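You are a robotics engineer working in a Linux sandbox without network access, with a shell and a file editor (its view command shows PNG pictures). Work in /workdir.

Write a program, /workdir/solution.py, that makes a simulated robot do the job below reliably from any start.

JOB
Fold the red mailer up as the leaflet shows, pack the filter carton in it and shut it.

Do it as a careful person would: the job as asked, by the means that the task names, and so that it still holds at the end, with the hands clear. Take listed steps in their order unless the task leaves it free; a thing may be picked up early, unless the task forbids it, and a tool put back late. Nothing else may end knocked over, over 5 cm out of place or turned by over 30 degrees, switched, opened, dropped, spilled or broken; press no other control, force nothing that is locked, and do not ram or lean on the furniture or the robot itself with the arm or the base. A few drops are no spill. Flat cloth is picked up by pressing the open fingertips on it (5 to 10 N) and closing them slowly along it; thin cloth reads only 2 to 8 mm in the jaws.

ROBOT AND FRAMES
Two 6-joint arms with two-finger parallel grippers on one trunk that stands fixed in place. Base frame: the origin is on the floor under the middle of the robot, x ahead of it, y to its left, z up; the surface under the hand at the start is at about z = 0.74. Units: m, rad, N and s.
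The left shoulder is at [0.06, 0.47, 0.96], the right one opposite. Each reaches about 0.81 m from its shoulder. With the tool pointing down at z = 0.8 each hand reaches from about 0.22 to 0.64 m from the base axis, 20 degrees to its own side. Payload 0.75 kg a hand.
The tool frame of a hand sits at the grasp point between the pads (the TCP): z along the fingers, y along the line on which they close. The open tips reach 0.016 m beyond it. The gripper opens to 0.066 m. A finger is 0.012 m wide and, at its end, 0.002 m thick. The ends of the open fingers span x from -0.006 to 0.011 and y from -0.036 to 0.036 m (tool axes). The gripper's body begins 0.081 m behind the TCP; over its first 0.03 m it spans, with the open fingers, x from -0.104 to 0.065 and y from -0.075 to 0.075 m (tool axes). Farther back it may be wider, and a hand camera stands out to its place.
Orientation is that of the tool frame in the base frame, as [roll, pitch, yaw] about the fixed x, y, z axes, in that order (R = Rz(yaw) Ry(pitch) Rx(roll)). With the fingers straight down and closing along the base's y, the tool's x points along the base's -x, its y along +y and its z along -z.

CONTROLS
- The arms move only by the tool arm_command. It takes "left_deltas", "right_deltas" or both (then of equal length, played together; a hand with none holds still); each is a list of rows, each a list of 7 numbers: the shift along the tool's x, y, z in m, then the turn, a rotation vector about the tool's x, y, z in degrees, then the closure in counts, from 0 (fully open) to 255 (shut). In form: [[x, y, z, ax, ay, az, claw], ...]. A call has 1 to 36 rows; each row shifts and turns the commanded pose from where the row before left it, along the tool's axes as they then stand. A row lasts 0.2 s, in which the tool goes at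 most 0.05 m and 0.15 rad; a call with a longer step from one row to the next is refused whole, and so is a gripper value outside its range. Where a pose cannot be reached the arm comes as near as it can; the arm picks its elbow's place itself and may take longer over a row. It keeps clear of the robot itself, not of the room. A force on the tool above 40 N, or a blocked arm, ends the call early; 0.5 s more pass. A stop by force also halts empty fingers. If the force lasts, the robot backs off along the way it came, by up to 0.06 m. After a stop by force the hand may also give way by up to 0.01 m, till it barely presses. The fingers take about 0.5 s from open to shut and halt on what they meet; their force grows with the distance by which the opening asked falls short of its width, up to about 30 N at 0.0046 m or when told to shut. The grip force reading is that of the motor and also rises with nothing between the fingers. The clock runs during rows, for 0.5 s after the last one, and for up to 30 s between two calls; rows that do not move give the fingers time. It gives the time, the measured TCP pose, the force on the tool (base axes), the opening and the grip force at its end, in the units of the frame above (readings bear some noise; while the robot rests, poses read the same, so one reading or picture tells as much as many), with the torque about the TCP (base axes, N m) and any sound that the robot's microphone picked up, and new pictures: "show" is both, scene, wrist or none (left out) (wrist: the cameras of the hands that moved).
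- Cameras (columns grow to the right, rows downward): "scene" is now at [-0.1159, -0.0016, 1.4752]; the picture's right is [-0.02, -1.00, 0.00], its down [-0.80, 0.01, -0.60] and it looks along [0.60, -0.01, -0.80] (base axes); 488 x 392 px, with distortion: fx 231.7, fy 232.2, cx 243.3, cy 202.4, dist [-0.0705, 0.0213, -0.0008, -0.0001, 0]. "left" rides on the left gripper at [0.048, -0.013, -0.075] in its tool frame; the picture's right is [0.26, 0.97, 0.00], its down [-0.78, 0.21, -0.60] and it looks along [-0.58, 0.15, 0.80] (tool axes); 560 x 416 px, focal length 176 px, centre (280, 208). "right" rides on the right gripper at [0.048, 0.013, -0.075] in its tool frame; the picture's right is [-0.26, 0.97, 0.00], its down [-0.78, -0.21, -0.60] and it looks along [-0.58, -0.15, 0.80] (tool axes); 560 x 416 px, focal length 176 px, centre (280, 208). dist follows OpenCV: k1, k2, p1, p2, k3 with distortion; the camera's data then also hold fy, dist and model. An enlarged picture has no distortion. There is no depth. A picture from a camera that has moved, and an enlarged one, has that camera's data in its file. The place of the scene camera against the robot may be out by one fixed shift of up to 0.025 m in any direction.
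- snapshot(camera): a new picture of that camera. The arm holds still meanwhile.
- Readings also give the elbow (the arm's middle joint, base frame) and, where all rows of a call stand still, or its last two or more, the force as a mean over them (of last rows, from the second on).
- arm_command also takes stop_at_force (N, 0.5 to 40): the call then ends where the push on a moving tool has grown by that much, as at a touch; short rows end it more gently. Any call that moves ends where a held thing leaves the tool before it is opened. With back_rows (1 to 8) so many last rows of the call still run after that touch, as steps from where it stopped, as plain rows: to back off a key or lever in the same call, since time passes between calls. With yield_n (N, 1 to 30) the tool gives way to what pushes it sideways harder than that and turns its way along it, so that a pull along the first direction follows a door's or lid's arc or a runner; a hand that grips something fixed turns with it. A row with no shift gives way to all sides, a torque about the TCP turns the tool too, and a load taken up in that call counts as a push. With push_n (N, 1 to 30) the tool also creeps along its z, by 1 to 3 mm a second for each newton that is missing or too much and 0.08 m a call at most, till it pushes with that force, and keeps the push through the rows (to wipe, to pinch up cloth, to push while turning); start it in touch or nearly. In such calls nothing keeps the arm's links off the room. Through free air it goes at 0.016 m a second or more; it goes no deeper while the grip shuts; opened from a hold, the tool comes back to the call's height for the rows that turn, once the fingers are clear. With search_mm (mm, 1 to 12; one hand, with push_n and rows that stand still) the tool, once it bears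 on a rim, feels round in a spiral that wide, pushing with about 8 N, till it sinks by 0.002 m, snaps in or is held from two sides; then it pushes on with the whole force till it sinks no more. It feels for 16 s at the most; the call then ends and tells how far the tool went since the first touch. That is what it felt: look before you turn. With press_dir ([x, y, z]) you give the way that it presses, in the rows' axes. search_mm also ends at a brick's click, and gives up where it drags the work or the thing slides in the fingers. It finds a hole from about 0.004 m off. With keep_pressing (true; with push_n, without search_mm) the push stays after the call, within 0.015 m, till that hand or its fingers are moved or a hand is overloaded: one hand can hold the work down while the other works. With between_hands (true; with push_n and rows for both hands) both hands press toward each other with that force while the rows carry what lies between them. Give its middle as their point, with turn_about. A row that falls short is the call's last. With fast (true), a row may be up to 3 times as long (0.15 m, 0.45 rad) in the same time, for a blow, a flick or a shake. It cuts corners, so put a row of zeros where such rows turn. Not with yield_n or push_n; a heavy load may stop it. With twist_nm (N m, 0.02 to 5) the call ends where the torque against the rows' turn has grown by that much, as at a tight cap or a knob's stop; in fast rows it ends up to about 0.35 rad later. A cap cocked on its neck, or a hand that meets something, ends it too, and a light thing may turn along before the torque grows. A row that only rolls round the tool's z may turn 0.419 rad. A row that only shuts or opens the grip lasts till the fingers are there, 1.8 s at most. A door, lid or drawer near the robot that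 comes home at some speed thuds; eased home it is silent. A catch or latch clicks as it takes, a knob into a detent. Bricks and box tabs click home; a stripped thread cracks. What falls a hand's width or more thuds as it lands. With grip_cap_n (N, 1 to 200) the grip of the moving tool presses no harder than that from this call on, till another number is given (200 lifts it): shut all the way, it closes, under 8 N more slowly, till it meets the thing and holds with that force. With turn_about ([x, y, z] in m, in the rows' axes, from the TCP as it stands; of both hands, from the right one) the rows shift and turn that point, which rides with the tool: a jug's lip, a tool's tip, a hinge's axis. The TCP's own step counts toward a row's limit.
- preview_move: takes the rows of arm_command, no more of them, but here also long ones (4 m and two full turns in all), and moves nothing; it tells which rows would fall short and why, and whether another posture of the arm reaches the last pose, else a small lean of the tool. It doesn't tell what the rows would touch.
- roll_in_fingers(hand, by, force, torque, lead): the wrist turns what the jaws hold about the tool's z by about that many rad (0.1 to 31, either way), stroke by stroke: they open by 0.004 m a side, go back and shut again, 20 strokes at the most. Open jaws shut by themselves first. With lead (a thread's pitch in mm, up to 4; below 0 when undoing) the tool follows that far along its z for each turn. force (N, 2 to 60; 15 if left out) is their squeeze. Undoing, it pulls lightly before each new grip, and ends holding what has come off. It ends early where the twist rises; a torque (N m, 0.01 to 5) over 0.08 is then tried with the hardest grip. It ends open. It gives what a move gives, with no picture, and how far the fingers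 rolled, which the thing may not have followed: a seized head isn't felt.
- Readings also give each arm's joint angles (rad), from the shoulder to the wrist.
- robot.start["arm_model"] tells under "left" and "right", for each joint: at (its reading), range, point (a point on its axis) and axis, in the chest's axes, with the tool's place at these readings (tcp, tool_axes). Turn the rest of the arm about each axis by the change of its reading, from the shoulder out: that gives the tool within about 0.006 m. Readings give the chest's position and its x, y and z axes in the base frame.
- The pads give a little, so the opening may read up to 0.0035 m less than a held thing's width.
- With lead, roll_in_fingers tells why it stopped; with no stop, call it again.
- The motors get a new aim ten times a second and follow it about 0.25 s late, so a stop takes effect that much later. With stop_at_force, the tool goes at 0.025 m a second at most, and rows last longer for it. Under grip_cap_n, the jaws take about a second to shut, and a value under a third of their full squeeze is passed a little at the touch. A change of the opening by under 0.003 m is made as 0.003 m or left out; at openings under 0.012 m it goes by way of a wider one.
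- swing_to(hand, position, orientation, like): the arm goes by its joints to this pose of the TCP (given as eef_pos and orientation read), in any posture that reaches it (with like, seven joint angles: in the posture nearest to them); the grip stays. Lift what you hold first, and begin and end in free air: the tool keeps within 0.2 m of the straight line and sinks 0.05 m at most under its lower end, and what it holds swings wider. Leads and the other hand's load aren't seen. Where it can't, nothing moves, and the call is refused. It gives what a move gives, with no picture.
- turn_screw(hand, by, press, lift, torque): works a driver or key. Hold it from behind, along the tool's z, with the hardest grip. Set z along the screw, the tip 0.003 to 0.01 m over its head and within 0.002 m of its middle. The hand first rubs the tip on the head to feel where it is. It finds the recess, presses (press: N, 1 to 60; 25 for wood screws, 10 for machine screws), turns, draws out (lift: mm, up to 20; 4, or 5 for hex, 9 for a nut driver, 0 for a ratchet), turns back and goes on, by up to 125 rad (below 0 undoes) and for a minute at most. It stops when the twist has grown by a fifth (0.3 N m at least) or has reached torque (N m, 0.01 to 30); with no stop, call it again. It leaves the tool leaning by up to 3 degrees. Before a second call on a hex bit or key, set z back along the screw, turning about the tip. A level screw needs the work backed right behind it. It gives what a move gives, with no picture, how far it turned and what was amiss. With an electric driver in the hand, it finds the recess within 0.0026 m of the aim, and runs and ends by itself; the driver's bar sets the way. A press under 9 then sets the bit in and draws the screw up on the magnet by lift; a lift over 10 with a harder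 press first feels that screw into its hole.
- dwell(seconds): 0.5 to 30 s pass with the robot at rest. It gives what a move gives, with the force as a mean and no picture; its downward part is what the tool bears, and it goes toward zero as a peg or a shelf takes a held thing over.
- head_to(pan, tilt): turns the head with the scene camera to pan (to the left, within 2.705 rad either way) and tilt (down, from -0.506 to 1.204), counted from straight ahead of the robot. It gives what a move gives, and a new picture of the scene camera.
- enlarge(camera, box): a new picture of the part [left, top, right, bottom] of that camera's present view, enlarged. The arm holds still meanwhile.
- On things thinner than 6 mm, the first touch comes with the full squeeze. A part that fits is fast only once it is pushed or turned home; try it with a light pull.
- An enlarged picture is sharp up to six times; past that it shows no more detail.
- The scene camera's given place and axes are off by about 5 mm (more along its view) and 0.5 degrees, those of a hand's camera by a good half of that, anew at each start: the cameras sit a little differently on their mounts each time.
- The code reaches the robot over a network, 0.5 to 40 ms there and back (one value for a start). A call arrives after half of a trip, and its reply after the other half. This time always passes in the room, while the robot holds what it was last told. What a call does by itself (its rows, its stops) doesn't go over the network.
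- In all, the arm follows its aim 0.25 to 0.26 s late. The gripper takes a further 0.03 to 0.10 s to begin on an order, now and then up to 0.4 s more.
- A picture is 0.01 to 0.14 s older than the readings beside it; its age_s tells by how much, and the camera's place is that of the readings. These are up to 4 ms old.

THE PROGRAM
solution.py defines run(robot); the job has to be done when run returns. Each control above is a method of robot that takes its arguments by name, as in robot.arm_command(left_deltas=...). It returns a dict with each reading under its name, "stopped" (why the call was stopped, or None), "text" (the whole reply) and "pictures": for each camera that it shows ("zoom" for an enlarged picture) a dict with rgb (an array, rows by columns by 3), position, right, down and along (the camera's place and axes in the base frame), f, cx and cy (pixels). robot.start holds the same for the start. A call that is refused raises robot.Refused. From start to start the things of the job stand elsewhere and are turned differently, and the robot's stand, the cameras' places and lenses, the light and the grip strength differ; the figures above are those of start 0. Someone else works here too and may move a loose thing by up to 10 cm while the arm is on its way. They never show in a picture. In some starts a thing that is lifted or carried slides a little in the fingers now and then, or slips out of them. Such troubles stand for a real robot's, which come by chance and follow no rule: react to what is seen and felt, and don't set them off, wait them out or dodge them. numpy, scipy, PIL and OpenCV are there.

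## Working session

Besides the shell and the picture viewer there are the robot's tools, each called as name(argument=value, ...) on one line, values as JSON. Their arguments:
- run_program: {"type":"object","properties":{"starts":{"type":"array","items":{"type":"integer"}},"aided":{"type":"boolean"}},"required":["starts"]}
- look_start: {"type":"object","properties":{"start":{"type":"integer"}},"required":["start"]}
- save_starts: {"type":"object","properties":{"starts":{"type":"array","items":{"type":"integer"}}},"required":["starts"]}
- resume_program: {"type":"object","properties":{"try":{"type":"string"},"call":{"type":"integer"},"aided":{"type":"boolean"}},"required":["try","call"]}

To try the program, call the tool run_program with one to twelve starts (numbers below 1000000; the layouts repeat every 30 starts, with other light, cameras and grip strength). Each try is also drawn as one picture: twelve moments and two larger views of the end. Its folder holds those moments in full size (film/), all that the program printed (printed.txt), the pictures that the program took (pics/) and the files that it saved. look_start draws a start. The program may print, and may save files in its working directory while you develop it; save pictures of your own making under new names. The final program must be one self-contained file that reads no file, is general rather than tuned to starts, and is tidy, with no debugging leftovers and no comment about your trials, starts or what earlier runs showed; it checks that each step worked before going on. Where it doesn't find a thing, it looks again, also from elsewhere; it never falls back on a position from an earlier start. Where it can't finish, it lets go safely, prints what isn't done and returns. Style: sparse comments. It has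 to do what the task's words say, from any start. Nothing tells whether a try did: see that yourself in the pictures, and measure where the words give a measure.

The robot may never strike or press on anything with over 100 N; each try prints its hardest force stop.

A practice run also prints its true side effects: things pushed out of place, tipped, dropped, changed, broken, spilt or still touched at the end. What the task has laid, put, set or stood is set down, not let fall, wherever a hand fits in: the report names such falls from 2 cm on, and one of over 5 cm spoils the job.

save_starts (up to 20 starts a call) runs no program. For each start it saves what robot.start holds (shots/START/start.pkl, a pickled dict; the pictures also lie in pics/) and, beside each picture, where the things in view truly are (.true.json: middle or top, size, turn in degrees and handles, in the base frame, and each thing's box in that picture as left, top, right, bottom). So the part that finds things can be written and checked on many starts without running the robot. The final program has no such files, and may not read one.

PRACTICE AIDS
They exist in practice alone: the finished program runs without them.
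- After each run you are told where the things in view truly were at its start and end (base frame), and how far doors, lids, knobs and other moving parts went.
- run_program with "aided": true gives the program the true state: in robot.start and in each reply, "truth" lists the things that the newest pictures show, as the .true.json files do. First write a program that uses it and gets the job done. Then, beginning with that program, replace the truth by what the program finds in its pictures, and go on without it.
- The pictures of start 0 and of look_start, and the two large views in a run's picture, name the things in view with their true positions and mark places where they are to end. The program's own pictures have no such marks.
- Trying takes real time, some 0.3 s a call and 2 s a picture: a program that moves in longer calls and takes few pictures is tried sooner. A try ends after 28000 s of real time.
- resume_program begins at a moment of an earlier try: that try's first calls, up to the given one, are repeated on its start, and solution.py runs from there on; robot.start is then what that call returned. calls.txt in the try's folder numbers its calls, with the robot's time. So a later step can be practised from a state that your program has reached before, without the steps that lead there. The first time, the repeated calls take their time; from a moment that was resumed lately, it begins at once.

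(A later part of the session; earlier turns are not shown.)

run_program(starts=[0,2,3,4,5,7,9,12,13,18,23,25], aided=true)

```text
start 0: the program ran to its end; ended at 645 s after 272 calls; force stops 1, the hardest at 40 N; side effects: none; picture: runs/054_start0/film.png
truly, at the start (base frame, m): red mailer middle [0.32, -0.027, 0.741], turned -107.0 degrees; filter carton middle [0.503, -0.26, 0.754], turned -161.0 degrees; red mailer inside top [0.323, -0.028, 0.743], turned -107.0 degrees; red mailer left outer wall middle [0.353, 0.083, 0.741], turned to -0.0 degrees (shut 90.0, open 0.0); red mailer left wall top middle [0.362, 0.112, 0.741], turned to -0.0 degrees (shut 90.0, open 0.0); red mailer left inner wall middle [0.37, 0.14, 0.741], turned to -0.0 degrees (shut 90.0, open 0.0); red mailer left front ear middle [0.278, 0.098, 0.741], turned to -0.0 degrees (shut 90.0, open 0.0); red mailer left back ear middle [0.424, 0.053, 0.741], turned to 0.0 degrees (shut 90.0, open 0.0); red mailer front wall middle [0.245, -0.004, 0.741], turned to 0.0 degrees (shut 90.0, open 0.0); red mailer back wall middle [0.394, -0.05, 0.741], turned to -0.0 degrees (shut 90.0, open 0.0); red mailer right lid wing middle [0.44, -0.164, 0.741], turned to 0.0 degrees (shut 90.0, open 0.0); red mailer left lid wing middle [0.496, 0.02, 0.741], turned to 0.0 degrees (shut 90.0, open 0.0); red mailer right back ear middle [0.361, -0.152, 0.741], turned to 0.0 degrees (shut 90.0, open 0.0); red mailer right inner wall middle [0.269, -0.193, 0.741], turned to -0.0 degrees (shut 90.0, open 0.0); red mailer right wall top middle [0.277, -0.165, 0.741], turned to -0.0 degrees (shut 90.0, open 0.0); red mailer lid middle [0.467, -0.072, 0.741], turned to -0.0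 degrees (shut 90.0, open 0.0)
truly, at the end (base frame, m): red mailer middle [0.399, 0.018, 0.742], turned -90.0 degrees; filter carton middle [0.512, -0.273, 0.754], turned -90.0 degrees; red mailer inside top [0.403, 0.018, 0.743], turned -90.0 degrees; red mailer left lid wing middle [0.451, 0.114, 0.845], turned to 3.2 degrees (shut 90.0, open 0.0); hair towel middle [0.376, 0.476, 0.763], its own corners [[0.356, 0.467, 0.745], [0.482, 0.379, 0.748], [0.467, 0.56, 0.745], [0.265, 0.612, 0.745]], 33% lying open; red mailer right inner wall middle [0.4, -0.156, 0.742], turned to -0.0 degrees (shut 90.0, open 0.0); red mailer left wall top middle [0.398, 0.103, 0.795], turned to 83.5 degrees (shut 90.0, open 0.0); red mailer right lid wing middle [0.453, -0.078, 0.845], turned to 0.5 degrees (shut 90.0, open 0.0); red mailer left outer wall middle [0.398, 0.106, 0.768], turned to 89.5 degrees (shut 90.0, open 0.0); red mailer right wall top middle [0.4, -0.127, 0.742], turned to 0.6 degrees (shut 90.0, open 0.0); red mailer left inner wall middle [0.398, 0.099, 0.77], turned to 95.6 degrees (shut 90.0, open 0.0); red mailer right front ear middle [0.37, -0.069, 0.767], turned to 85.5 degrees (shut 90.0, open 0.0); red mailer left back ear middle [0.428, 0.103, 0.767], turned to 89.4 degrees (shut 90.0, open 0.0); red mailer right outer wall middle [0.4, -0.097, 0.742], turned to -0.0 degrees (shut 90.0, open 0.0); red mailer right back ear middle [0.429, -0.069, 0.767], turned to 84.7 degrees (shut 90.0, open 0.0); red mailer tuck flap middle [0.447, 0.018, 0.916], turned to 14.9 degrees (shut 90.0, open 0.0)
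truly, parts that move: red mailer left outer wall turns from 90 (shut) to 0 (open) degrees: -0 at the start, -0 to 90.2 on the way, 89.5 at the end; red mailer left wall top turns from 90 (shut) to 0 (open) degrees: -0 at the start, -0 to 94.6 on the way, 83.5 at the end; red mailer left inner wall turns from 90 (shut) to 0 (open) degrees: -0 at the start, -0 to 108 on the way, 95.6 at the end; red mailer left front ear turns from 90 (shut) to 0 (open) degrees: -0 at the start, -13.8 to 147.9 on the way, 89.4 at the end; red mailer left back ear turns from 90 (shut) to 0 (open) degrees: 0 at the start, -15 to 148.9 on the way, 89.4 at the end; red mailer front wall turns from 90 (shut) to 0 (open) degrees: 0 at the start, 0 to 141.3 on the way, 89.1 at the end; red mailer back wall turns from 90 (shut) to 0 (open) degrees: -0 at the start, -0.1 to 143.3 on the way, 88.5 at the end; red mailer right lid wing turns from 90 (shut) to 0 (open) degrees: 0 at the start, 0 to 0.7 on the way, 0.5 at the end
GAVE UP 6 lock the side walls the robot did not manage to lock the side walls

start 2: the program ran to its end; ended at 520 s after 219 calls; force stops 1, the hardest at 40 N; side effects: none; picture: runs/054_start2/film.png
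truly, at the start (base frame, m): red mailer middle [0.416, -0.071, 0.741], turned -38.0 degrees; filter carton middle [0.428, -0.268, 0.754], turned 60.0 degrees; red mailer inside top [0.419, -0.068, 0.743], turned -38.0 degrees; red mailer left back ear middle [0.378, 0.055, 0.741], turned to 0.0 degrees (shut 90.0, open 0.0); red mailer left wall top middle [0.302, 0.018, 0.741], turned to -0.0 degrees (shut 90.0, open 0.0); red mailer left outer wall middle [0.325, -0.001, 0.741], turned to -0.0 degrees (shut 90.0, open 0.0); red mailer left inner wall middle [0.279, 0.035, 0.741], turned to -0.0 degrees (shut 90.0, open 0.0); red mailer left lid wing middle [0.435, 0.11, 0.741], turned to 0.0 degrees (shut 90.0, open 0.0); red mailer right front ear middle [0.454, -0.197, 0.741], turned to -0.0 degrees (shut 90.0, open 0.0); red mailer back wall middle [0.464, -0.009, 0.741], turned to -0.0 degrees (shut 90.0, open 0.0); red mailer left front ear middle [0.285, -0.066, 0.741], turned to -0.0 degrees (shut 90.0, open 0.0); red mailer right inner wall middle [0.554, -0.177, 0.741], turned to -0.0 degrees (shut 90.0, open 0.0); red mailer right wall top middle [0.531, -0.16, 0.741], turned to -0.0 degrees (shut 90.0, open 0.0); red mailer lid middle [0.511, 0.051, 0.741], turned to -0.0 degrees (shut 90.0, open 0.0); red mailer right outer wall middle [0.507, -0.141, 0.741], turned to -0.0 degrees (shut 90.0, open 0.0); red mailer front wall middle [0.369, -0.133, 0.741], turned to 0.0 degrees (shut 90.0, open 0.0)
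truly, at the end (base frame, m): red mailer middle [0.415, 0.005, 0.741], turned -90.0 degrees; filter carton middle [0.532, -0.287, 0.754], turned 90.0 degrees; red mailer inside top [0.419, 0.005, 0.743], turned -90.0 degrees; red mailer right front ear middle [0.377, -0.082, 0.772], turned to 83.4 degrees (shut 90.0, open 0.0); red mailer front wall middle [0.356, 0.005, 0.767], turned to 72.9 degrees (shut 90.0, open 0.0); red mailer right back ear middle [0.455, -0.082, 0.773], turned to 83.7 degrees (shut 90.0, open 0.0); red mailer right outer wall middle [0.415, -0.11, 0.742], turned to 0.1 degrees (shut 90.0, open 0.0); red mailer back wall middle [0.476, 0.005, 0.766], turned to 68.2 degrees (shut 90.0, open 0.0); red mailer right wall top middle [0.415, -0.14, 0.742], turned to 1.1 degrees (shut 90.0, open 0.0); red mailer lid middle [0.504, 0.005, 0.837], turned to 0.6 degrees (shut 90.0, open 0.0); red mailer right lid wing middle [0.504, -0.091, 0.838], turned to 0.6 degrees (shut 90.0, open 0.0); red mailer left front ear middle [0.377, 0.091, 0.772], turned to 87.1 degrees (shut 90.0, open 0.0); red mailer right inner wall middle [0.415, -0.169, 0.742], turned to 0.0 degrees (shut 90.0, open 0.0); red mailer left back ear middle [0.455, 0.091, 0.773], turned to 87.4 degrees (shut 90.0, open 0.0); red mailer tuck flap middle [0.525, 0.005, 0.906], turned to 14.6 degrees (shut 90.0, open 0.0); red mailer left outer wall middle [0.415, 0.12, 0.742], turned to 0.2 degrees (shut 90.0, open 0.0)
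truly, parts that move: red mailer left back ear turns from 90 (shut) to 0 (open) degrees: 0 at the start, -11.9 to 146.6 on the way, 87.4 at the end; red mailer left wall top turns from 90 (shut) to 0 (open) degrees: -0 at the start, -0.1 to -0 on the way, -0.1 at the end; red mailer left outer wall turns from 90 (shut) to 0 (open) degrees: -0 at the start, -0 to 0.5 on the way, 0.2 at the end; red mailer left inner wall turns from 90 (shut) to 0 (open) degrees: -0 at the start, -0.1 to -0 on the way, -0.1 at the end; red mailer left lid wing turns from 90 (shut) to 0 (open) degrees: 0 at the start, 0 to 0.4 on the way, 0.4 at the end; red mailer right front ear turns from 90 (shut) to 0 (open) degrees: -0 at the start, -15.1 to 140.2 on the way, 83.4 at the end; red mailer back wall turns from 90 (shut) to 0 (open) degrees: -0 at the start, -0 to 141.9 on the way, 68.2 at the end; red mailer left front ear turns from 90 (shut) to 0 (open) degrees: -0 at the start, -15.1 to 146.2 on the way, 87.1 at the end
GAVE UP 5 set the walls upright the left arm cannot reach where it has to go

start 3: the program ran to its end; ended at 880 s after 354 calls; force stops 0; side effects: none; picture: runs/054_start3/film.png
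truly, at the start (base frame, m): red mailer middle [0.337, 0.02, 0.741], turned -112.0 degrees; filter carton middle [0.383, -0.232, 0.754], turned -70.0 degrees; red mailer inside top [0.341, 0.019, 0.743], turned -112.0 degrees; red mailer left outer wall middle [0.381, 0.127, 0.741], turned to -0.0 degrees (shut 90.0, open 0.0); red mailer left front ear middle [0.307, 0.148, 0.741], turned to -0.0 degrees (shut 90.0, open 0.0); red mailer left wall top middle [0.392, 0.154, 0.741], turned to -0.0 degrees (shut 90.0, open 0.0); red mailer front wall middle [0.265, 0.049, 0.741], turned to 0.0 degrees (shut 90.0, open 0.0); red mailer right lid wing middle [0.445, -0.127, 0.741], turned to 0.0 degrees (shut 90.0, open 0.0); red mailer left back ear middle [0.449, 0.091, 0.741], turned to 0.0 degrees (shut 90.0, open 0.0); red mailer left inner wall middle [0.403, 0.181, 0.741], turned to -0.0 degrees (shut 90.0, open 0.0); red mailer right back ear middle [0.368, -0.108, 0.741], turned to 0.0 degrees (shut 90.0, open 0.0); red mailer back wall middle [0.41, -0.009, 0.741], turned to -0.0 degrees (shut 90.0, open 0.0); red mailer right inner wall middle [0.272, -0.141, 0.741], turned to -0.0 degrees (shut 90.0, open 0.0); red mailer right wall top middle [0.283, -0.114, 0.741], turned to -0.0 degrees (shut 90.0, open 0.0); red mailer right outer wall middle [0.294, -0.086, 0.741], turned to -0.0 degrees (shut 90.0, open 0.0); red mailer right front ear middle [0.226, -0.051, 0.741], turned to -0.0 degrees (shut 90.0, open 0.0)
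truly, at the end (base frame, m): red mailer middle [0.387, 0.002, 0.741], turned -89.0 degrees; red mailer inside top [0.391, 0.002, 0.743], turned -89.0 degrees; red mailer left wall top middle [0.385, 0.087, 0.795], turned to 81.9 degrees (shut 90.0, open 0.0); hair towel middle [0.376, 0.476, 0.763], its own corners [[0.356, 0.467, 0.745], [0.482, 0.379, 0.748], [0.467, 0.56, 0.745], [0.265, 0.612, 0.745]], 33% lying open; red mailer left front ear middle [0.355, 0.086, 0.767], turned to 89.4 degrees (shut 90.0, open 0.0); red mailer left outer wall middle [0.385, 0.09, 0.768], turned to 89.5 degrees (shut 90.0, open 0.0); red mailer right wall top middle [0.389, -0.084, 0.795], turned to 84.0 degrees (shut 90.0, open 0.0); red mailer left inner wall middle [0.385, 0.083, 0.77], turned to 97.2 degrees (shut 90.0, open 0.0); red mailer left lid wing middle [0.386, 0.079, 0.773], turned to 88.8 degrees (shut 90.0, open 0.0); red mailer right front ear middle [0.359, -0.084, 0.767], turned to 89.4 degrees (shut 90.0, open 0.0); red mailer right outer wall middle [0.389, -0.087, 0.768], turned to 89.5 degrees (shut 90.0, open 0.0); red mailer left back ear middle [0.413, 0.087, 0.766], turned to 89.4 degrees (shut 90.0, open 0.0); red mailer right inner wall middle [0.389, -0.08, 0.77], turned to 95.2 degrees (shut 90.0, open 0.0); red mailer right lid wing middle [0.389, -0.076, 0.773], turned to 88.8 degrees (shut 90.0, open 0.0); red mailer right back ear middle [0.417, -0.083, 0.766], turned to 89.4 degrees (shut 90.0, open 0.0); red mailer lid middle [0.387, 0.002, 0.792], turned to 91.5 degrees (shut 90.0, open 0.0)
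truly, parts that move: red mailer left outer wall turns from 90 (shut) to 0 (open) degrees: -0 at the start, -0 to 90.4 on the way, 89.5 at the end; red mailer left front ear turns from 90 (shut) to 0 (open) degrees: -0 at the start, -12.7 to 146.8 on the way, 89.4 at the end; red mailer left wall top turns from 90 (shut) to 0 (open) degrees: -0 at the start, -0.1 to 93.7 on the way, 81.9 at the end; red mailer front wall turns from 90 (shut) to 0 (open) degrees: 0 at the start, 0 to 140.8 on the way, 89.3 at the end; red mailer right lid wing turns from 90 (shut) to 0 (open) degrees: 0 at the start, -2.8 to 147.9 on the way, 88.8 at the end; red mailer left back ear turns from 90 (shut) to 0 (open) degrees: 0 at the start, -14.7 to 148.2 on the way, 89.4 at the end; red mailer left inner wall turns from 90 (shut) to 0 (open) degrees: -0 at the start, -0.1 to 108.4 on the way, 97.2 at the end; red mailer right back ear turns from 90 (shut) to 0 (open) degrees: 0 at the start, -14.7 to 142.7 on the way, 89.4 at the end
stages done; robot s 880.1

start 4: the program ran to its end; ended at 886 s after 355 calls; force stops 0; side effects: none; picture: runs/054_start4/film.png
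truly, at the start (base frame, m): red mailer middle [0.347, 0.029, 0.741], turned -82.0 degrees; filter carton middle [0.44, -0.258, 0.754], turned 113.0 degrees; red mailer inside top [0.351, 0.029, 0.743], turned -82.0 degrees; red mailer left outer wall middle [0.332, 0.143, 0.741], turned to -0.0 degrees (shut 90.0, open 0.0); red mailer right inner wall middle [0.37, -0.144, 0.741], turned to -0.0 degrees (shut 90.0, open 0.0); red mailer left wall top middle [0.328, 0.172, 0.741], turned to -0.0 degrees (shut 90.0, open 0.0); red mailer right wall top middle [0.366, -0.115, 0.741], turned to -0.0 degrees (shut 90.0, open 0.0); red mailer left front ear middle [0.257, 0.125, 0.741], turned to -0.0 degrees (shut 90.0, open 0.0); red mailer left back ear middle [0.409, 0.145, 0.741], turned to 0.0 degrees (shut 90.0, open 0.0); red mailer left inner wall middle [0.324, 0.201, 0.741], turned to -0.0 degrees (shut 90.0, open 0.0); red mailer right outer wall middle [0.362, -0.085, 0.741], turned to -0.0 degrees (shut 90.0, open 0.0); red mailer front wall middle [0.27, 0.018, 0.741], turned to 0.0 degrees (shut 90.0, open 0.0); red mailer back wall middle [0.424, 0.039, 0.741], turned to -0.0 degrees (shut 90.0, open 0.0); red mailer right front ear middle [0.285, -0.088, 0.741], turned to -0.0 degrees (shut 90.0, open 0.0); red mailer right back ear middle [0.437, -0.068, 0.741], turned to 0.0 degrees (shut 90.0, open 0.0); red mailer left lid wing middle [0.488, 0.144, 0.741], turned to 0.0 degrees (shut 90.0, open 0.0)
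truly, at the end (base frame, m): red mailer middle [0.401, -0.004, 0.741], turned -89.0 degrees; filter carton middle [0.407, -0.005, 0.757], turned 180.0 degrees; red mailer inside top [0.405, -0.004, 0.743], turned -89.0 degrees; red mailer left wall top middle [0.399, 0.081, 0.795], turned to 81.1 degrees (shut 90.0, open 0.0); red mailer right wall top middle [0.402, -0.09, 0.795], turned to 83.9 degrees (shut 90.0, open 0.0); red mailer left front ear middle [0.37, 0.08, 0.767], turned to 89.4 degrees (shut 90.0, open 0.0); red mailer right front ear middle [0.373, -0.09, 0.767], turned to 89.4 degrees (shut 90.0, open 0.0); red mailer left outer wall middle [0.399, 0.084, 0.768], turned to 89.5 degrees (shut 90.0, open 0.0); red mailer right outer wall middle [0.402, -0.093, 0.768], turned to 89.5 degrees (shut 90.0, open 0.0); red mailer left inner wall middle [0.4, 0.077, 0.77], turned to 98.1 degrees (shut 90.0, open 0.0); red mailer left lid wing middle [0.4, 0.073, 0.773], turned to 89.5 degrees (shut 90.0, open 0.0); red mailer right inner wall middle [0.402, -0.086, 0.77], turned to 95.3 degrees (shut 90.0, open 0.0); red mailer right lid wing middle [0.402, -0.081, 0.773], turned to 89.5 degrees (shut 90.0, open 0.0); red mailer left back ear middle [0.428, 0.081, 0.766], turned to 89.5 degrees (shut 90.0, open 0.0); red mailer right back ear middle [0.431, -0.089, 0.766], turned to 89.4 degrees (shut 90.0, open 0.0); hair towel middle [0.426, 0.526, 0.763], its own corners [[0.406, 0.517, 0.745], [0.532, 0.429, 0.748], [0.517, 0.61, 0.745], [0.315, 0.662, 0.745]], 33% lying open
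truly, parts that move: red mailer left outer wall turns from 90 (shut) to 0 (open) degrees: -0 at the start, -0 to 90 on the way, 89.5 at the end; red mailer right inner wall turns from 90 (shut) to 0 (open) degrees: -0 at the start, -0.1 to 108.1 on the way, 95.3 at the end; red mailer left wall top turns from 90 (shut) to 0 (open) degrees: -0 at the start, -0.1 to 93.3 on the way, 81.1 at the end; red mailer right wall top turns from 90 (shut) to 0 (open) degrees: -0 at the start, -0 to 98.4 on the way, 83.9 at the end; red mailer left front ear turns from 90 (shut) to 0 (open) degrees: -0 at the start, -13.1 to 146.5 on the way, 89.4 at the end; red mailer left back ear turns from 90 (shut) to 0 (open) degrees: 0 at the start, -13.9 to 148.4 on the way, 89.5 at the end; red mailer left inner wall turns from 90 (shut) to 0 (open) degrees: -0 at the start, -0 to 108.7 on the way, 98.1 at the end; red mailer right outer wall turns from 90 (shut) to 0 (open) degrees: -0 at the start, -0.1 to 90.4 on the way, 89.5 at the end
stages done; robot s 886.0

start 5: the program ran to its end; ended at 508 s after 215 calls; force stops 0; side effects: none; picture: runs/054_start5/film.png
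truly, at the start (base frame, m): red mailer middle [0.376, -0.019, 0.741], turned -75.0 degrees; filter carton middle [0.416, -0.303, 0.754], turned -129.0 degrees; red mailer inside top [0.38, -0.018, 0.743], turned -75.0 degrees; red mailer left outer wall middle [0.346, 0.092, 0.741], turned to -0.0 degrees (shut 90.0, open 0.0); red mailer left wall top middle [0.338, 0.121, 0.741], turned to -0.0 degrees (shut 90.0, open 0.0); red mailer left front ear middle [0.274, 0.064, 0.741], turned to -0.0 degrees (shut 90.0, open 0.0); red mailer left inner wall middle [0.33, 0.149, 0.741], turned to -0.0 degrees (shut 90.0, open 0.0); red mailer left back ear middle [0.422, 0.105, 0.741], turned to 0.0 degrees (shut 90.0, open 0.0); red mailer front wall middle [0.301, -0.04, 0.741], turned to 0.0 degrees (shut 90.0, open 0.0); red mailer back wall middle [0.452, 0.002, 0.741], turned to -0.0 degrees (shut 90.0, open 0.0); red mailer left lid wing middle [0.5, 0.115, 0.741], turned to 0.0 degrees (shut 90.0, open 0.0); red mailer lid middle [0.525, 0.022, 0.741], turned to -0.0 degrees (shut 90.0, open 0.0); red mailer right outer wall middle [0.407, -0.13, 0.741], turned to -0.0 degrees (shut 90.0, open 0.0); red mailer right front ear middle [0.331, -0.143, 0.741], turned to -0.0 degrees (shut 90.0, open 0.0); red mailer right back ear middle [0.479, -0.102, 0.741], turned to 0.0 degrees (shut 90.0, open 0.0); red mailer right inner wall middle [0.422, -0.187, 0.741], turned to -0.0 degrees (shut 90.0, open 0.0)
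truly, at the end (base frame, m): red mailer middle [0.404, -0.002, 0.741], turned -90.0 degrees; filter carton middle [0.515, -0.29, 0.754], turned -91.0 degrees; red mailer inside top [0.408, -0.002, 0.743], turned -90.0 degrees; red mailer right front ear middle [0.365, -0.09, 0.772], turned to 82.2 degrees (shut 90.0, open 0.0); red mailer front wall middle [0.344, -0.002, 0.766], turned to 71.5 degrees (shut 90.0, open 0.0); red mailer right back ear middle [0.444, -0.089, 0.773], turned to 85.1 degrees (shut 90.0, open 0.0); red mailer right outer wall middle [0.403, -0.117, 0.742], turned to 0.0 degrees (shut 90.0, open 0.0); red mailer back wall middle [0.465, -0.003, 0.766], turned to 68.5 degrees (shut 90.0, open 0.0); red mailer lid middle [0.492, -0.003, 0.838], turned to 0.8 degrees (shut 90.0, open 0.0); red mailer right wall top middle [0.403, -0.147, 0.742], turned to 1.1 degrees (shut 90.0, open 0.0); red mailer right lid wing middle [0.492, -0.099, 0.838], turned to 0.4 degrees (shut 90.0, open 0.0); red mailer left front ear middle [0.366, 0.084, 0.772], turned to 87.6 degrees (shut 90.0, open 0.0); red mailer left back ear middle [0.444, 0.083, 0.773], turned to 88.2 degrees (shut 90.0, open 0.0); red mailer right inner wall middle [0.403, -0.176, 0.742], turned to 0.0 degrees (shut 90.0, open 0.0); red mailer tuck flap middle [0.513, -0.003, 0.907], turned to 14.6 degrees (shut 90.0, open 0.0); red mailer left outer wall middle [0.404, 0.113, 0.742], turned to 0.0 degrees (shut 90.0, open 0.0)
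truly, parts that move: red mailer left outer wall turns from 90 (shut) to 0 (open) degrees: -0 at the start, -0 to 0.4 on the way, 0 at the end; red mailer left wall top turns from 90 (shut) to 0 (open) degrees: -0 at the start, -0.1 to -0 on the way, -0.1 at the end; red mailer left front ear turns from 90 (shut) to 0 (open) degrees: -0 at the start, -10.3 to 146.9 on the way, 87.6 at the end; red mailer left inner wall turns from 90 (shut) to 0 (open) degrees: -0 at the start, -0 to -0 on the way, -0 at the end; red mailer left back ear turns from 90 (shut) to 0 (open) degrees: 0 at the start, -12.3 to 148 on the way, 88.2 at the end; red mailer front wall turns from 90 (shut) to 0 (open) degrees: 0 at the start, 0 to 139.6 on the way, 71.5 at the end; red mailer back wall turns from 90 (shut) to 0 (open) degrees: -0 at the start, -0 to 142 on the way, 68.5 at the end; red mailer left lid wing turns from 90 (shut) to 0 (open) degrees: 0 at the start, 0 to 0.7 on the way, 0.6 at the end
GAVE UP 5 set the walls upright the left arm cannot reach where it has to go

start 7: the program ran to its end; ended at 874 s after 355 calls; force stops 0; side effects: none; picture: runs/054_start7/film.png
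truly, at the start (base frame, m): red mailer middle [0.309, -0.033, 0.741], turned -100.0 degrees; filter carton middle [0.472, -0.268, 0.754], turned -114.0 degrees; red mailer inside top [0.313, -0.033, 0.743], turned -100.0 degrees; red mailer right inner wall middle [0.28, -0.204, 0.741], turned to -0.0 degrees (shut 90.0, open 0.0); red mailer right wall top middle [0.285, -0.175, 0.741], turned to -0.0 degrees (shut 90.0, open 0.0); red mailer right back ear middle [0.367, -0.151, 0.741], turned to 0.0 degrees (shut 90.0, open 0.0); red mailer right lid wing middle [0.446, -0.154, 0.741], turned to 0.0 degrees (shut 90.0, open 0.0); red mailer right outer wall middle [0.29, -0.146, 0.741], turned to -0.0 degrees (shut 90.0, open 0.0); red mailer front wall middle [0.233, -0.019, 0.741], turned to 0.0 degrees (shut 90.0, open 0.0); red mailer left outer wall middle [0.329, 0.081, 0.741], turned to -0.0 degrees (shut 90.0, open 0.0); red mailer left front ear middle [0.252, 0.086, 0.741], turned to -0.0 degrees (shut 90.0, open 0.0); red mailer left wall top middle [0.334, 0.11, 0.741], turned to -0.0 degrees (shut 90.0, open 0.0); red mailer right front ear middle [0.216, -0.125, 0.741], turned to -0.0 degrees (shut 90.0, open 0.0); red mailer back wall middle [0.386, -0.046, 0.741], turned to -0.0 degrees (shut 90.0, open 0.0); red mailer left back ear middle [0.403, 0.06, 0.741], turned to 0.0 degrees (shut 90.0, open 0.0); red mailer left inner wall middle [0.339, 0.139, 0.741], turned to -0.0 degrees (shut 90.0, open 0.0)
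truly, at the end (base frame, m): red mailer middle [0.4, 0.005, 0.741], turned -91.0 degrees; filter carton middle [0.401, 0.005, 0.757], turned 0.0 degrees; red mailer inside top [0.404, 0.005, 0.743], turned -91.0 degrees; hair towel middle [0.376, 0.476, 0.763], its own corners [[0.356, 0.467, 0.745], [0.482, 0.379, 0.748], [0.467, 0.56, 0.745], [0.265, 0.612, 0.745]], 33% lying open; red mailer left wall top middle [0.402, 0.09, 0.795], turned to 82.3 degrees (shut 90.0, open 0.0); red mailer right wall top middle [0.399, -0.08, 0.795], turned to 81.8 degrees (shut 90.0, open 0.0); red mailer left front ear middle [0.373, 0.09, 0.767], turned to 89.4 degrees (shut 90.0, open 0.0); red mailer right front ear middle [0.369, -0.08, 0.767], turned to 89.4 degrees (shut 90.0, open 0.0); red mailer left outer wall middle [0.402, 0.093, 0.768], turned to 89.5 degrees (shut 90.0, open 0.0); red mailer right outer wall middle [0.399, -0.084, 0.768], turned to 89.5 degrees (shut 90.0, open 0.0); red mailer left inner wall middle [0.402, 0.086, 0.77], turned to 96.8 degrees (shut 90.0, open 0.0); red mailer left lid wing middle [0.402, 0.082, 0.774], turned to 88.9 degrees (shut 90.0, open 0.0); red mailer right inner wall middle [0.399, -0.077, 0.77], turned to 97.3 degrees (shut 90.0, open 0.0); red mailer right lid wing middle [0.399, -0.073, 0.774], turned to 89.1 degrees (shut 90.0, open 0.0); red mailer left back ear middle [0.431, 0.089, 0.766], turned to 89.5 degrees (shut 90.0, open 0.0); red mailer right back ear middle [0.427, -0.081, 0.766], turned to 89.5 degrees (shut 90.0, open 0.0)
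truly, parts that move: red mailer right inner wall turns from 90 (shut) to 0 (open) degrees: -0 at the start, -0 to 109.9 on the way, 97.3 at the end; red mailer right wall top turns from 90 (shut) to 0 (open) degrees: -0 at the start, -0 to 96.9 on the way, 81.8 at the end; red mailer right back ear turns from 90 (shut) to 0 (open) degrees: 0 at the start, -10.2 to 142.1 on the way, 89.5 at the end; red mailer right lid wing turns from 90 (shut) to 0 (open) degrees: 0 at the start, -0.8 to 149.5 on the way, 89.1 at the end; red mailer right outer wall turns from 90 (shut) to 0 (open) degrees: -0 at the start, -0.1 to 90.4 on the way, 89.5 at the end; red mailer front wall turns from 90 (shut) to 0 (open) degrees: 0 at the start, 0 to 139.3 on the way, 89.1 at the end; red mailer left outer wall turns from 90 (shut) to 0 (open) degrees: -0 at the start, -0 to 90.4 on the way, 89.5 at the end; red mailer left front ear turns from 90 (shut) to 0 (open) degrees: -0 at the start, -9.5 to 145.2 on the way, 89.4 at the end
stages done; robot s 874.3

start 9: the program ran to its end; ended at 730 s after 311 calls; force stops 1, the hardest at 40 N; side effects: none; picture: runs/054_start9/film.png
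truly, at the start (base frame, m): red mailer middle [0.4, -0.072, 0.741], turned 54.0 degrees; filter carton middle [0.502, -0.257, 0.754], turned 96.0 degrees; red mailer inside top [0.396, -0.07, 0.743], turned 54.0 degrees; red mailer lid middle [0.274, 0.018, 0.741], turned to -0.0 degrees (shut 90.0, open 0.0); red mailer back wall middle [0.336, -0.026, 0.741], turned to -0.0 degrees (shut 90.0, open 0.0); red mailer tuck flap middle [0.215, 0.06, 0.741], turned to -0.0 degrees (shut 90.0, open 0.0); red mailer right lid wing middle [0.329, 0.097, 0.741], turned to 0.0 degrees (shut 90.0, open 0.0); red mailer left front ear middle [0.4, -0.204, 0.741], turned to -0.0 degrees (shut 90.0, open 0.0); red mailer left lid wing middle [0.217, -0.06, 0.741], turned to 0.0 degrees (shut 90.0, open 0.0); red mailer right back ear middle [0.4, 0.06, 0.741], turned to 0.0 degrees (shut 90.0, open 0.0); red mailer left back ear middle [0.275, -0.115, 0.741], turned to 0.0 degrees (shut 90.0, open 0.0); red mailer left inner wall middle [0.298, -0.213, 0.741], turned to 0.0 degrees (shut 90.0, open 0.0); red mailer left wall top middle [0.315, -0.19, 0.741], turned to 0.0 degrees (shut 90.0, open 0.0); red mailer right outer wall middle [0.466, 0.022, 0.741], turned to -0.0 degrees (shut 90.0, open 0.0); red mailer left outer wall middle [0.333, -0.165, 0.741], turned to -0.0 degrees (shut 90.0, open 0.0); red mailer right wall top middle [0.484, 0.046, 0.741], turned to -0.0 degrees (shut 90.0, open 0.0)
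truly, at the end (base frame, m): red mailer middle [0.379, 0.106, 0.815], turned -124.0 degrees; filter carton middle [0.48, -0.18, 0.754], turned 90.0 degrees; red mailer inside top [0.378, 0.106, 0.811], turned -124.0 degrees; red mailer left outer wall middle [0.446, 0.167, 0.8], turned to 89.5 degrees (shut 90.0, open 0.0); red mailer left inner wall middle [0.442, 0.162, 0.8], turned to 84.3 degrees (shut 90.0, open 0.0); red mailer front wall middle [0.422, 0.077, 0.842], turned to 89.4 degrees (shut 90.0, open 0.0); red mailer back wall middle [0.372, 0.11, 0.758], turned to 89.8 degrees (shut 90.0, open 0.0); hair towel middle [0.426, 0.526, 0.763], its own corners [[0.406, 0.517, 0.745], [0.532, 0.429, 0.748], [0.517, 0.61, 0.745], [0.315, 0.662, 0.745]], 33% lying open; red mailer right inner wall middle [0.352, 0.026, 0.8], turned to 84.2 degrees (shut 90.0, open 0.0); red mailer right outer wall middle [0.348, 0.02, 0.8], turned to 89.5 degrees (shut 90.0, open 0.0); red mailer lid middle [0.431, 0.071, 0.745], turned to 39.0 degrees (shut 90.0, open 0.0); red mailer right lid wing middle [0.379, -0.01, 0.744], turned to -4.3 degrees (shut 90.0, open 0.0); red mailer tuck flap middle [0.491, 0.031, 0.756], turned to 15.5 degrees (shut 90.0, open 0.0)
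truly, parts that move: red mailer lid turns from 90 (shut) to 0 (open) degrees: -0 at the start, -0.1 to 83.4 on the way, 39 at the end; red mailer back wall turns from 90 (shut) to 0 (open) degrees: -0 at the start, -0 to 143 on the way, 89.8 at the end; red mailer tuck flap turns from 90 (shut) to 0 (open) degrees: -0 at the start, -0 to 38 on the way, 15.5 at the end; red mailer right lid wing turns from 90 (shut) to 0 (open) degrees: 0 at the start, -19.8 to 1.4 on the way, -4.3 at the end; red mailer left front ear turns from 90 (shut) to 0 (open) degrees: -0 at the start, -12 to 145 on the way, 89.4 at the end; red mailer left lid wing turns from 90 (shut) to 0 (open) degrees: 0 at the start, -19.6 to 17.4 on the way, -4.5 at the end; red mailer right back ear turns from 90 (shut) to 0 (open) degrees: 0 at the start, -14.4 to 143.2 on the way, 89.4 at the end; red mailer left back ear turns from 90 (shut) to 0 (open) degrees: 0 at the start, -14.4 to 150.3 on the way, 89.4 at the end
GAVE UP 7 pack the carton the mailer was lost from sight

start 12: the program ran to its end; ended at 893 s after 356 calls; force stops 0; side effects: none; picture: runs/054_start12/film.png
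truly, at the start (base frame, m): red mailer middle [0.387, -0.052, 0.741], turned -101.0 degrees; filter carton middle [0.524, -0.291, 0.754], turned 148.0 degrees; red mailer inside top [0.391, -0.053, 0.743], turned -101.0 degrees; red mailer left front ear middle [0.334, 0.069, 0.741], turned to -0.0 degrees (shut 90.0, open 0.0); red mailer front wall middle [0.311, -0.036, 0.741], turned to 0.0 degrees (shut 90.0, open 0.0); red mailer left outer wall middle [0.41, 0.061, 0.741], turned to -0.0 degrees (shut 90.0, open 0.0); red mailer left wall top middle [0.416, 0.09, 0.741], turned to -0.0 degrees (shut 90.0, open 0.0); red mailer left inner wall middle [0.422, 0.119, 0.741], turned to -0.0 degrees (shut 90.0, open 0.0); red mailer left back ear middle [0.484, 0.038, 0.741], turned to 0.0 degrees (shut 90.0, open 0.0); red mailer back wall middle [0.464, -0.067, 0.741], turned to -0.0 degrees (shut 90.0, open 0.0); red mailer right inner wall middle [0.353, -0.222, 0.741], turned to 0.0 degrees (shut 90.0, open 0.0); red mailer right wall top middle [0.358, -0.194, 0.741], turned to -0.0 degrees (shut 90.0, open 0.0); red mailer right front ear middle [0.291, -0.142, 0.741], turned to -0.0 degrees (shut 90.0, open 0.0); red mailer right outer wall middle [0.364, -0.164, 0.741], turned to -0.0 degrees (shut 90.0, open 0.0); red mailer right back ear middle [0.441, -0.172, 0.741], turned to 0.0 degrees (shut 90.0, open 0.0); red mailer left lid wing middle [0.558, 0.011, 0.741], turned to 0.0 degrees (shut 90.0, open 0.0)
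truly, at the end (base frame, m): red mailer middle [0.408, 0.028, 0.741], turned -90.0 degrees; filter carton middle [0.414, 0.029, 0.757], turned 178.0 degrees; red mailer inside top [0.412, 0.028, 0.743], turned -90.0 degrees; red mailer left wall top middle [0.409, 0.113, 0.795], turned to 83.1 degrees (shut 90.0, open 0.0); red mailer left front ear middle [0.379, 0.113, 0.767], turned to 89.4 degrees (shut 90.0, open 0.0); red mailer right wall top middle [0.408, -0.057, 0.795], turned to 81.5 degrees (shut 90.0, open 0.0); red mailer left outer wall middle [0.409, 0.116, 0.768], turned to 89.5 degrees (shut 90.0, open 0.0); red mailer left inner wall middle [0.409, 0.109, 0.77], turned to 96.0 degrees (shut 90.0, open 0.0); red mailer left lid wing middle [0.409, 0.105, 0.773], turned to 88.8 degrees (shut 90.0, open 0.0); red mailer right front ear middle [0.378, -0.057, 0.767], turned to 89.4 degrees (shut 90.0, open 0.0); hair towel middle [0.476, 0.476, 0.763], its own corners [[0.456, 0.467, 0.745], [0.582, 0.379, 0.748], [0.567, 0.56, 0.745], [0.365, 0.612, 0.745]], 33% lying open; red mailer right outer wall middle [0.407, -0.061, 0.768], turned to 89.5 degrees (shut 90.0, open 0.0); red mailer left back ear middle [0.437, 0.113, 0.766], turned to 89.4 degrees (shut 90.0, open 0.0); red mailer right inner wall middle [0.408, -0.054, 0.77], turned to 97.6 degrees (shut 90.0, open 0.0); red mailer right lid wing middle [0.408, -0.049, 0.773], turned to 89.2 degrees (shut 90.0, open 0.0); red mailer right back ear middle [0.436, -0.058, 0.766], turned to 89.5 degrees (shut 90.0, open 0.0)
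truly, parts that move: red mailer left front ear turns from 90 (shut) to 0 (open) degrees: -0 at the start, -12.8 to 145.3 on the way, 89.4 at the end; red mailer front wall turns from 90 (shut) to 0 (open) degrees: 0 at the start, 0 to 140.8 on the way, 89.3 at the end; red mailer left outer wall turns from 90 (shut) to 0 (open) degrees: -0 at the start, -0.5 to 90.4 on the way, 89.5 at the end; red mailer left wall top turns from 90 (shut) to 0 (open) degrees: -0 at the start, -0.1 to 90.8 on the way, 83.1 at the end; red mailer left inner wall turns from 90 (shut) to 0 (open) degrees: -0 at the start, -0.1 to 107.8 on the way, 96 at the end; red mailer left back ear turns from 90 (shut) to 0 (open) degrees: 0 at the start, -13.2 to 149.9 on the way, 89.4 at the end; red mailer back wall turns from 90 (shut) to 0 (open) degrees: -0 at the start, -0.1 to 142.4 on the way, 91.2 at the end; red mailer right inner wall turns from 90 (shut) to 0 (open) degrees: 0 at the start, 0 to 102.6 on the way, 97.6 at the end
stages done; robot s 892.9

start 13: the program ran to its end; ended at 723 s after 314 calls; force stops 1, the hardest at 40 N; side effects: none; picture: runs/054_start13/film.png
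truly, at the start (base frame, m): red mailer middle [0.401, -0.014, 0.741], turned 135.0 degrees; filter carton middle [0.397, -0.32, 0.754], turned 63.0 degrees; red mailer inside top [0.398, -0.017, 0.743], turned 135.0 degrees; red mailer right outer wall middle [0.319, 0.067, 0.741], turned to -0.0 degrees (shut 90.0, open 0.0); red mailer right wall top middle [0.298, 0.088, 0.741], turned to -0.0 degrees (shut 90.0, open 0.0); red mailer right front ear middle [0.378, 0.116, 0.741], turned to -0.0 degrees (shut 90.0, open 0.0); red mailer right inner wall middle [0.277, 0.108, 0.741], turned to -0.0 degrees (shut 90.0, open 0.0); red mailer right back ear middle [0.271, 0.007, 0.741], turned to 0.0 degrees (shut 90.0, open 0.0); red mailer front wall middle [0.455, 0.042, 0.741], turned to 0.0 degrees (shut 90.0, open 0.0); red mailer left lid wing middle [0.361, -0.192, 0.741], turned to 0.0 degrees (shut 90.0, open 0.0); red mailer back wall middle [0.346, -0.07, 0.741], turned to -0.0 degrees (shut 90.0, open 0.0); red mailer left back ear middle [0.424, -0.144, 0.741], turned to 0.0 degrees (shut 90.0, open 0.0); red mailer lid middle [0.293, -0.124, 0.741], turned to -0.0 degrees (shut 90.0, open 0.0); red mailer tuck flap middle [0.242, -0.176, 0.741], turned to -0.0 degrees (shut 90.0, open 0.0); red mailer right lid wing middle [0.224, -0.057, 0.741], turned to -0.0 degrees (shut 90.0, open 0.0); red mailer left front ear middle [0.531, -0.034, 0.741], turned to -0.0 degrees (shut 90.0, open 0.0)
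truly, at the end (base frame, m): red mailer middle [0.384, 0.03, 0.742], turned -81.0 degrees; filter carton middle [0.519, -0.265, 0.754], turned 90.0 degrees; red mailer inside top [0.388, 0.03, 0.743], turned -81.0 degrees; red mailer left lid wing middle [0.419, 0.133, 0.845], turned to 4.3 degrees (shut 90.0, open 0.0); red mailer left wall top middle [0.37, 0.114, 0.795], turned to 83.4 degrees (shut 90.0, open 0.0); red mailer left outer wall middle [0.37, 0.117, 0.768], turned to 89.5 degrees (shut 90.0, open 0.0); red mailer left front ear middle [0.342, 0.109, 0.766], turned to 89.4 degrees (shut 90.0, open 0.0); red mailer right inner wall middle [0.413, -0.142, 0.742], turned to 0.0 degrees (shut 90.0, open 0.0); red mailer left inner wall middle [0.371, 0.11, 0.77], turned to 95.8 degrees (shut 90.0, open 0.0); red mailer left back ear middle [0.399, 0.119, 0.767], turned to 89.4 degrees (shut 90.0, open 0.0); red mailer right wall top middle [0.408, -0.113, 0.742], turned to 0.6 degrees (shut 90.0, open 0.0); red mailer right lid wing middle [0.452, -0.056, 0.845], turned to 0.3 degrees (shut 90.0, open 0.0); red mailer right front ear middle [0.37, -0.062, 0.766], turned to 81.0 degrees (shut 90.0, open 0.0); red mailer tuck flap middle [0.431, 0.038, 0.916], turned to 15.7 degrees (shut 90.0, open 0.0); hair towel middle [0.476, 0.476, 0.763], its own corners [[0.456, 0.467, 0.745], [0.582, 0.379, 0.748], [0.567, 0.56, 0.745], [0.365, 0.612, 0.745]], 33% lying open; red mailer right outer wall middle [0.403, -0.084, 0.741], turned to -0.0 degrees (shut 90.0, open 0.0)
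truly, parts that move: red mailer right outer wall turns from 90 (shut) to 0 (open) degrees: -0 at the start, -0.2 to 2.8 on the way, -0 at the end; red mailer right wall top turns from 90 (shut) to 0 (open) degrees: -0 at the start, -0 to 1.3 on the way, 0.6 at the end; red mailer right front ear turns from 90 (shut) to 0 (open) degrees: -0 at the start, -12.3 to 141.2 on the way, 81 at the end; red mailer right inner wall turns from 90 (shut) to 0 (open) degrees: -0 at the start, -0 to -0 on the way, 0 at the end; red mailer right back ear turns from 90 (shut) to 0 (open) degrees: 0 at the start, -15.9 to 140.8 on the way, 83.3 at the end; red mailer front wall turns from 90 (shut) to 0 (open) degrees: 0 at the start, 0 to 140.6 on the way, 91.3 at the end; red mailer left lid wing turns from 90 (shut) to 0 (open) degrees: 0 at the start, 0 to 17.3 on the way, 4.3 at the end; red mailer back wall turns from 90 (shut) to 0 (open) degrees: -0 at the start, -0 to 143.5 on the way, 88.8 at the end
GAVE UP 6 lock the side walls the robot did not manage to lock the side walls

start 18: the program ran to its end; ended at 895 s after 356 calls; force stops 0; side effects: none; picture: runs/054_start18/film.png
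truly, at the start (base frame, m): red mailer middle [0.42, -0.112, 0.741], turned -16.0 degrees; filter carton middle [0.345, -0.288, 0.754], turned 39.0 degrees; red mailer inside top [0.421, -0.108, 0.743], turned -16.0 degrees; red mailer left back ear middle [0.338, -0.009, 0.741], turned to 0.0 degrees (shut 90.0, open 0.0); red mailer left wall top middle [0.281, -0.072, 0.741], turned to -0.0 degrees (shut 90.0, open 0.0); red mailer left inner wall middle [0.253, -0.064, 0.741], turned to -0.0 degrees (shut 90.0, open 0.0); red mailer left outer wall middle [0.309, -0.08, 0.741], turned to -0.0 degrees (shut 90.0, open 0.0); red mailer left lid wing middle [0.37, 0.064, 0.741], turned to 0.0 degrees (shut 90.0, open 0.0); red mailer back wall middle [0.441, -0.037, 0.741], turned to -0.0 degrees (shut 90.0, open 0.0); red mailer left front ear middle [0.295, -0.156, 0.741], turned to -0.0 degrees (shut 90.0, open 0.0); red mailer lid middle [0.463, 0.036, 0.741], turned to -0.0 degrees (shut 90.0, open 0.0); red mailer front wall middle [0.398, -0.187, 0.741], turned to 0.0 degrees (shut 90.0, open 0.0); red mailer tuck flap middle [0.483, 0.106, 0.741], turned to -0.0 degrees (shut 90.0, open 0.0); red mailer right back ear middle [0.544, -0.068, 0.741], turned to 0.0 degrees (shut 90.0, open 0.0); red mailer right lid wing middle [0.555, 0.01, 0.741], turned to 0.0 degrees (shut 90.0, open 0.0); red mailer right outer wall middle [0.53, -0.144, 0.741], turned to -0.0 degrees (shut 90.0, open 0.0)
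truly, at the end (base frame, m): red mailer middle [0.399, 0.006, 0.741], turned -90.0 degrees; filter carton middle [0.406, 0.006, 0.757], turned 180.0 degrees; red mailer inside top [0.403, 0.006, 0.743], turned -90.0 degrees; hair towel middle [0.426, 0.426, 0.763], its own corners [[0.406, 0.417, 0.745], [0.532, 0.329, 0.748], [0.517, 0.51, 0.745], [0.315, 0.562, 0.745]], 33% lying open; red mailer left wall top middle [0.4, 0.092, 0.795], turned to 83.3 degrees (shut 90.0, open 0.0); red mailer left front ear middle [0.37, 0.092, 0.767], turned to 89.4 degrees (shut 90.0, open 0.0); red mailer left outer wall middle [0.4, 0.095, 0.768], turned to 89.5 degrees (shut 90.0, open 0.0); red mailer right wall top middle [0.399, -0.079, 0.795], turned to 82.9 degrees (shut 90.0, open 0.0); red mailer left inner wall middle [0.4, 0.088, 0.77], turned to 95.8 degrees (shut 90.0, open 0.0); red mailer left lid wing middle [0.4, 0.084, 0.773], turned to 89.1 degrees (shut 90.0, open 0.0); red mailer right front ear middle [0.369, -0.079, 0.767], turned to 89.4 degrees (shut 90.0, open 0.0); red mailer right outer wall middle [0.399, -0.082, 0.768], turned to 89.5 degrees (shut 90.0, open 0.0); red mailer right inner wall middle [0.399, -0.075, 0.77], turned to 96.3 degrees (shut 90.0, open 0.0); red mailer right lid wing middle [0.4, -0.071, 0.773], turned to 89.3 degrees (shut 90.0, open 0.0); red mailer right back ear middle [0.428, -0.079, 0.766], turned to 89.4 degrees (shut 90.0, open 0.0); red mailer lid middle [0.4, 0.006, 0.792], turned to 91.5 degrees (shut 90.0, open 0.0)
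truly, parts that move: red mailer left back ear turns from 90 (shut) to 0 (open) degrees: 0 at the start, -13.7 to 146.3 on the way, 89.4 at the end; red mailer left wall top turns from 90 (shut) to 0 (open) degrees: -0 at the start, -0.1 to 91.8 on the way, 83.3 at the end; red mailer left inner wall turns from 90 (shut) to 0 (open) degrees: -0 at the start, -0 to 109.8 on the way, 95.8 at the end; red mailer left outer wall turns from 90 (shut) to 0 (open) degrees: -0 at the start, -0 to 90.3 on the way, 89.5 at the end; red mailer left lid wing turns from 90 (shut) to 0 (open) degrees: 0 at the start, 0 to 149.6 on the way, 89.1 at the end; red mailer back wall turns from 90 (shut) to 0 (open) degrees: -0 at the start, -0.1 to 142.7 on the way, 91.1 at the end; red mailer left front ear turns from 90 (shut) to 0 (open) degrees: -0 at the start, -14.5 to 146.3 on the way, 89.4 at the end; red mailer lid turns from 90 (shut) to 0 (open) degrees: -0 at the start, -5.2 to 91.5 on the way, 91.5 at the end
stages done; robot s 894.9

start 23: the program ran to its end; ended at 923 s after 386 calls; force stops 0; side effects: none; picture: runs/054_start23/film.png
truly, at the start (base frame, m): red mailer middle [0.382, -0.058, 0.741], turned -128.0 degrees; filter carton middle [0.345, -0.266, 0.754], turned -50.0 degrees; red mailer inside top [0.385, -0.06, 0.743], turned -128.0 degrees; red mailer right lid wing middle [0.445, -0.229, 0.741], turned to 0.0 degrees (shut 90.0, open 0.0); red mailer right back ear middle [0.377, -0.189, 0.741], turned to 0.0 degrees (shut 90.0, open 0.0); red mailer front wall middle [0.32, -0.01, 0.741], turned to 0.0 degrees (shut 90.0, open 0.0); red mailer left front ear middle [0.387, 0.074, 0.741], turned to -0.0 degrees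 (shut 90.0, open 0.0); red mailer left outer wall middle [0.452, 0.033, 0.741], turned to -0.0 degrees (shut 90.0, open 0.0); red mailer right inner wall middle [0.275, -0.195, 0.741], turned to 0.0 degrees (shut 90.0, open 0.0); red mailer right wall top middle [0.293, -0.172, 0.741], turned to -0.0 degrees (shut 90.0, open 0.0); red mailer left wall top middle [0.47, 0.057, 0.741], turned to -0.0 degrees (shut 90.0, open 0.0); red mailer right outer wall middle [0.311, -0.149, 0.741], turned to -0.0 degrees (shut 90.0, open 0.0); red mailer left inner wall middle [0.488, 0.08, 0.741], turned to -0.0 degrees (shut 90.0, open 0.0); red mailer lid middle [0.504, -0.152, 0.741], turned to -0.0 degrees (shut 90.0, open 0.0); red mailer right front ear middle [0.255, -0.095, 0.741], turned to -0.0 degrees (shut 90.0, open 0.0); red mailer back wall middle [0.443, -0.106, 0.741], turned to -0.0 degrees (shut 90.0, open 0.0)
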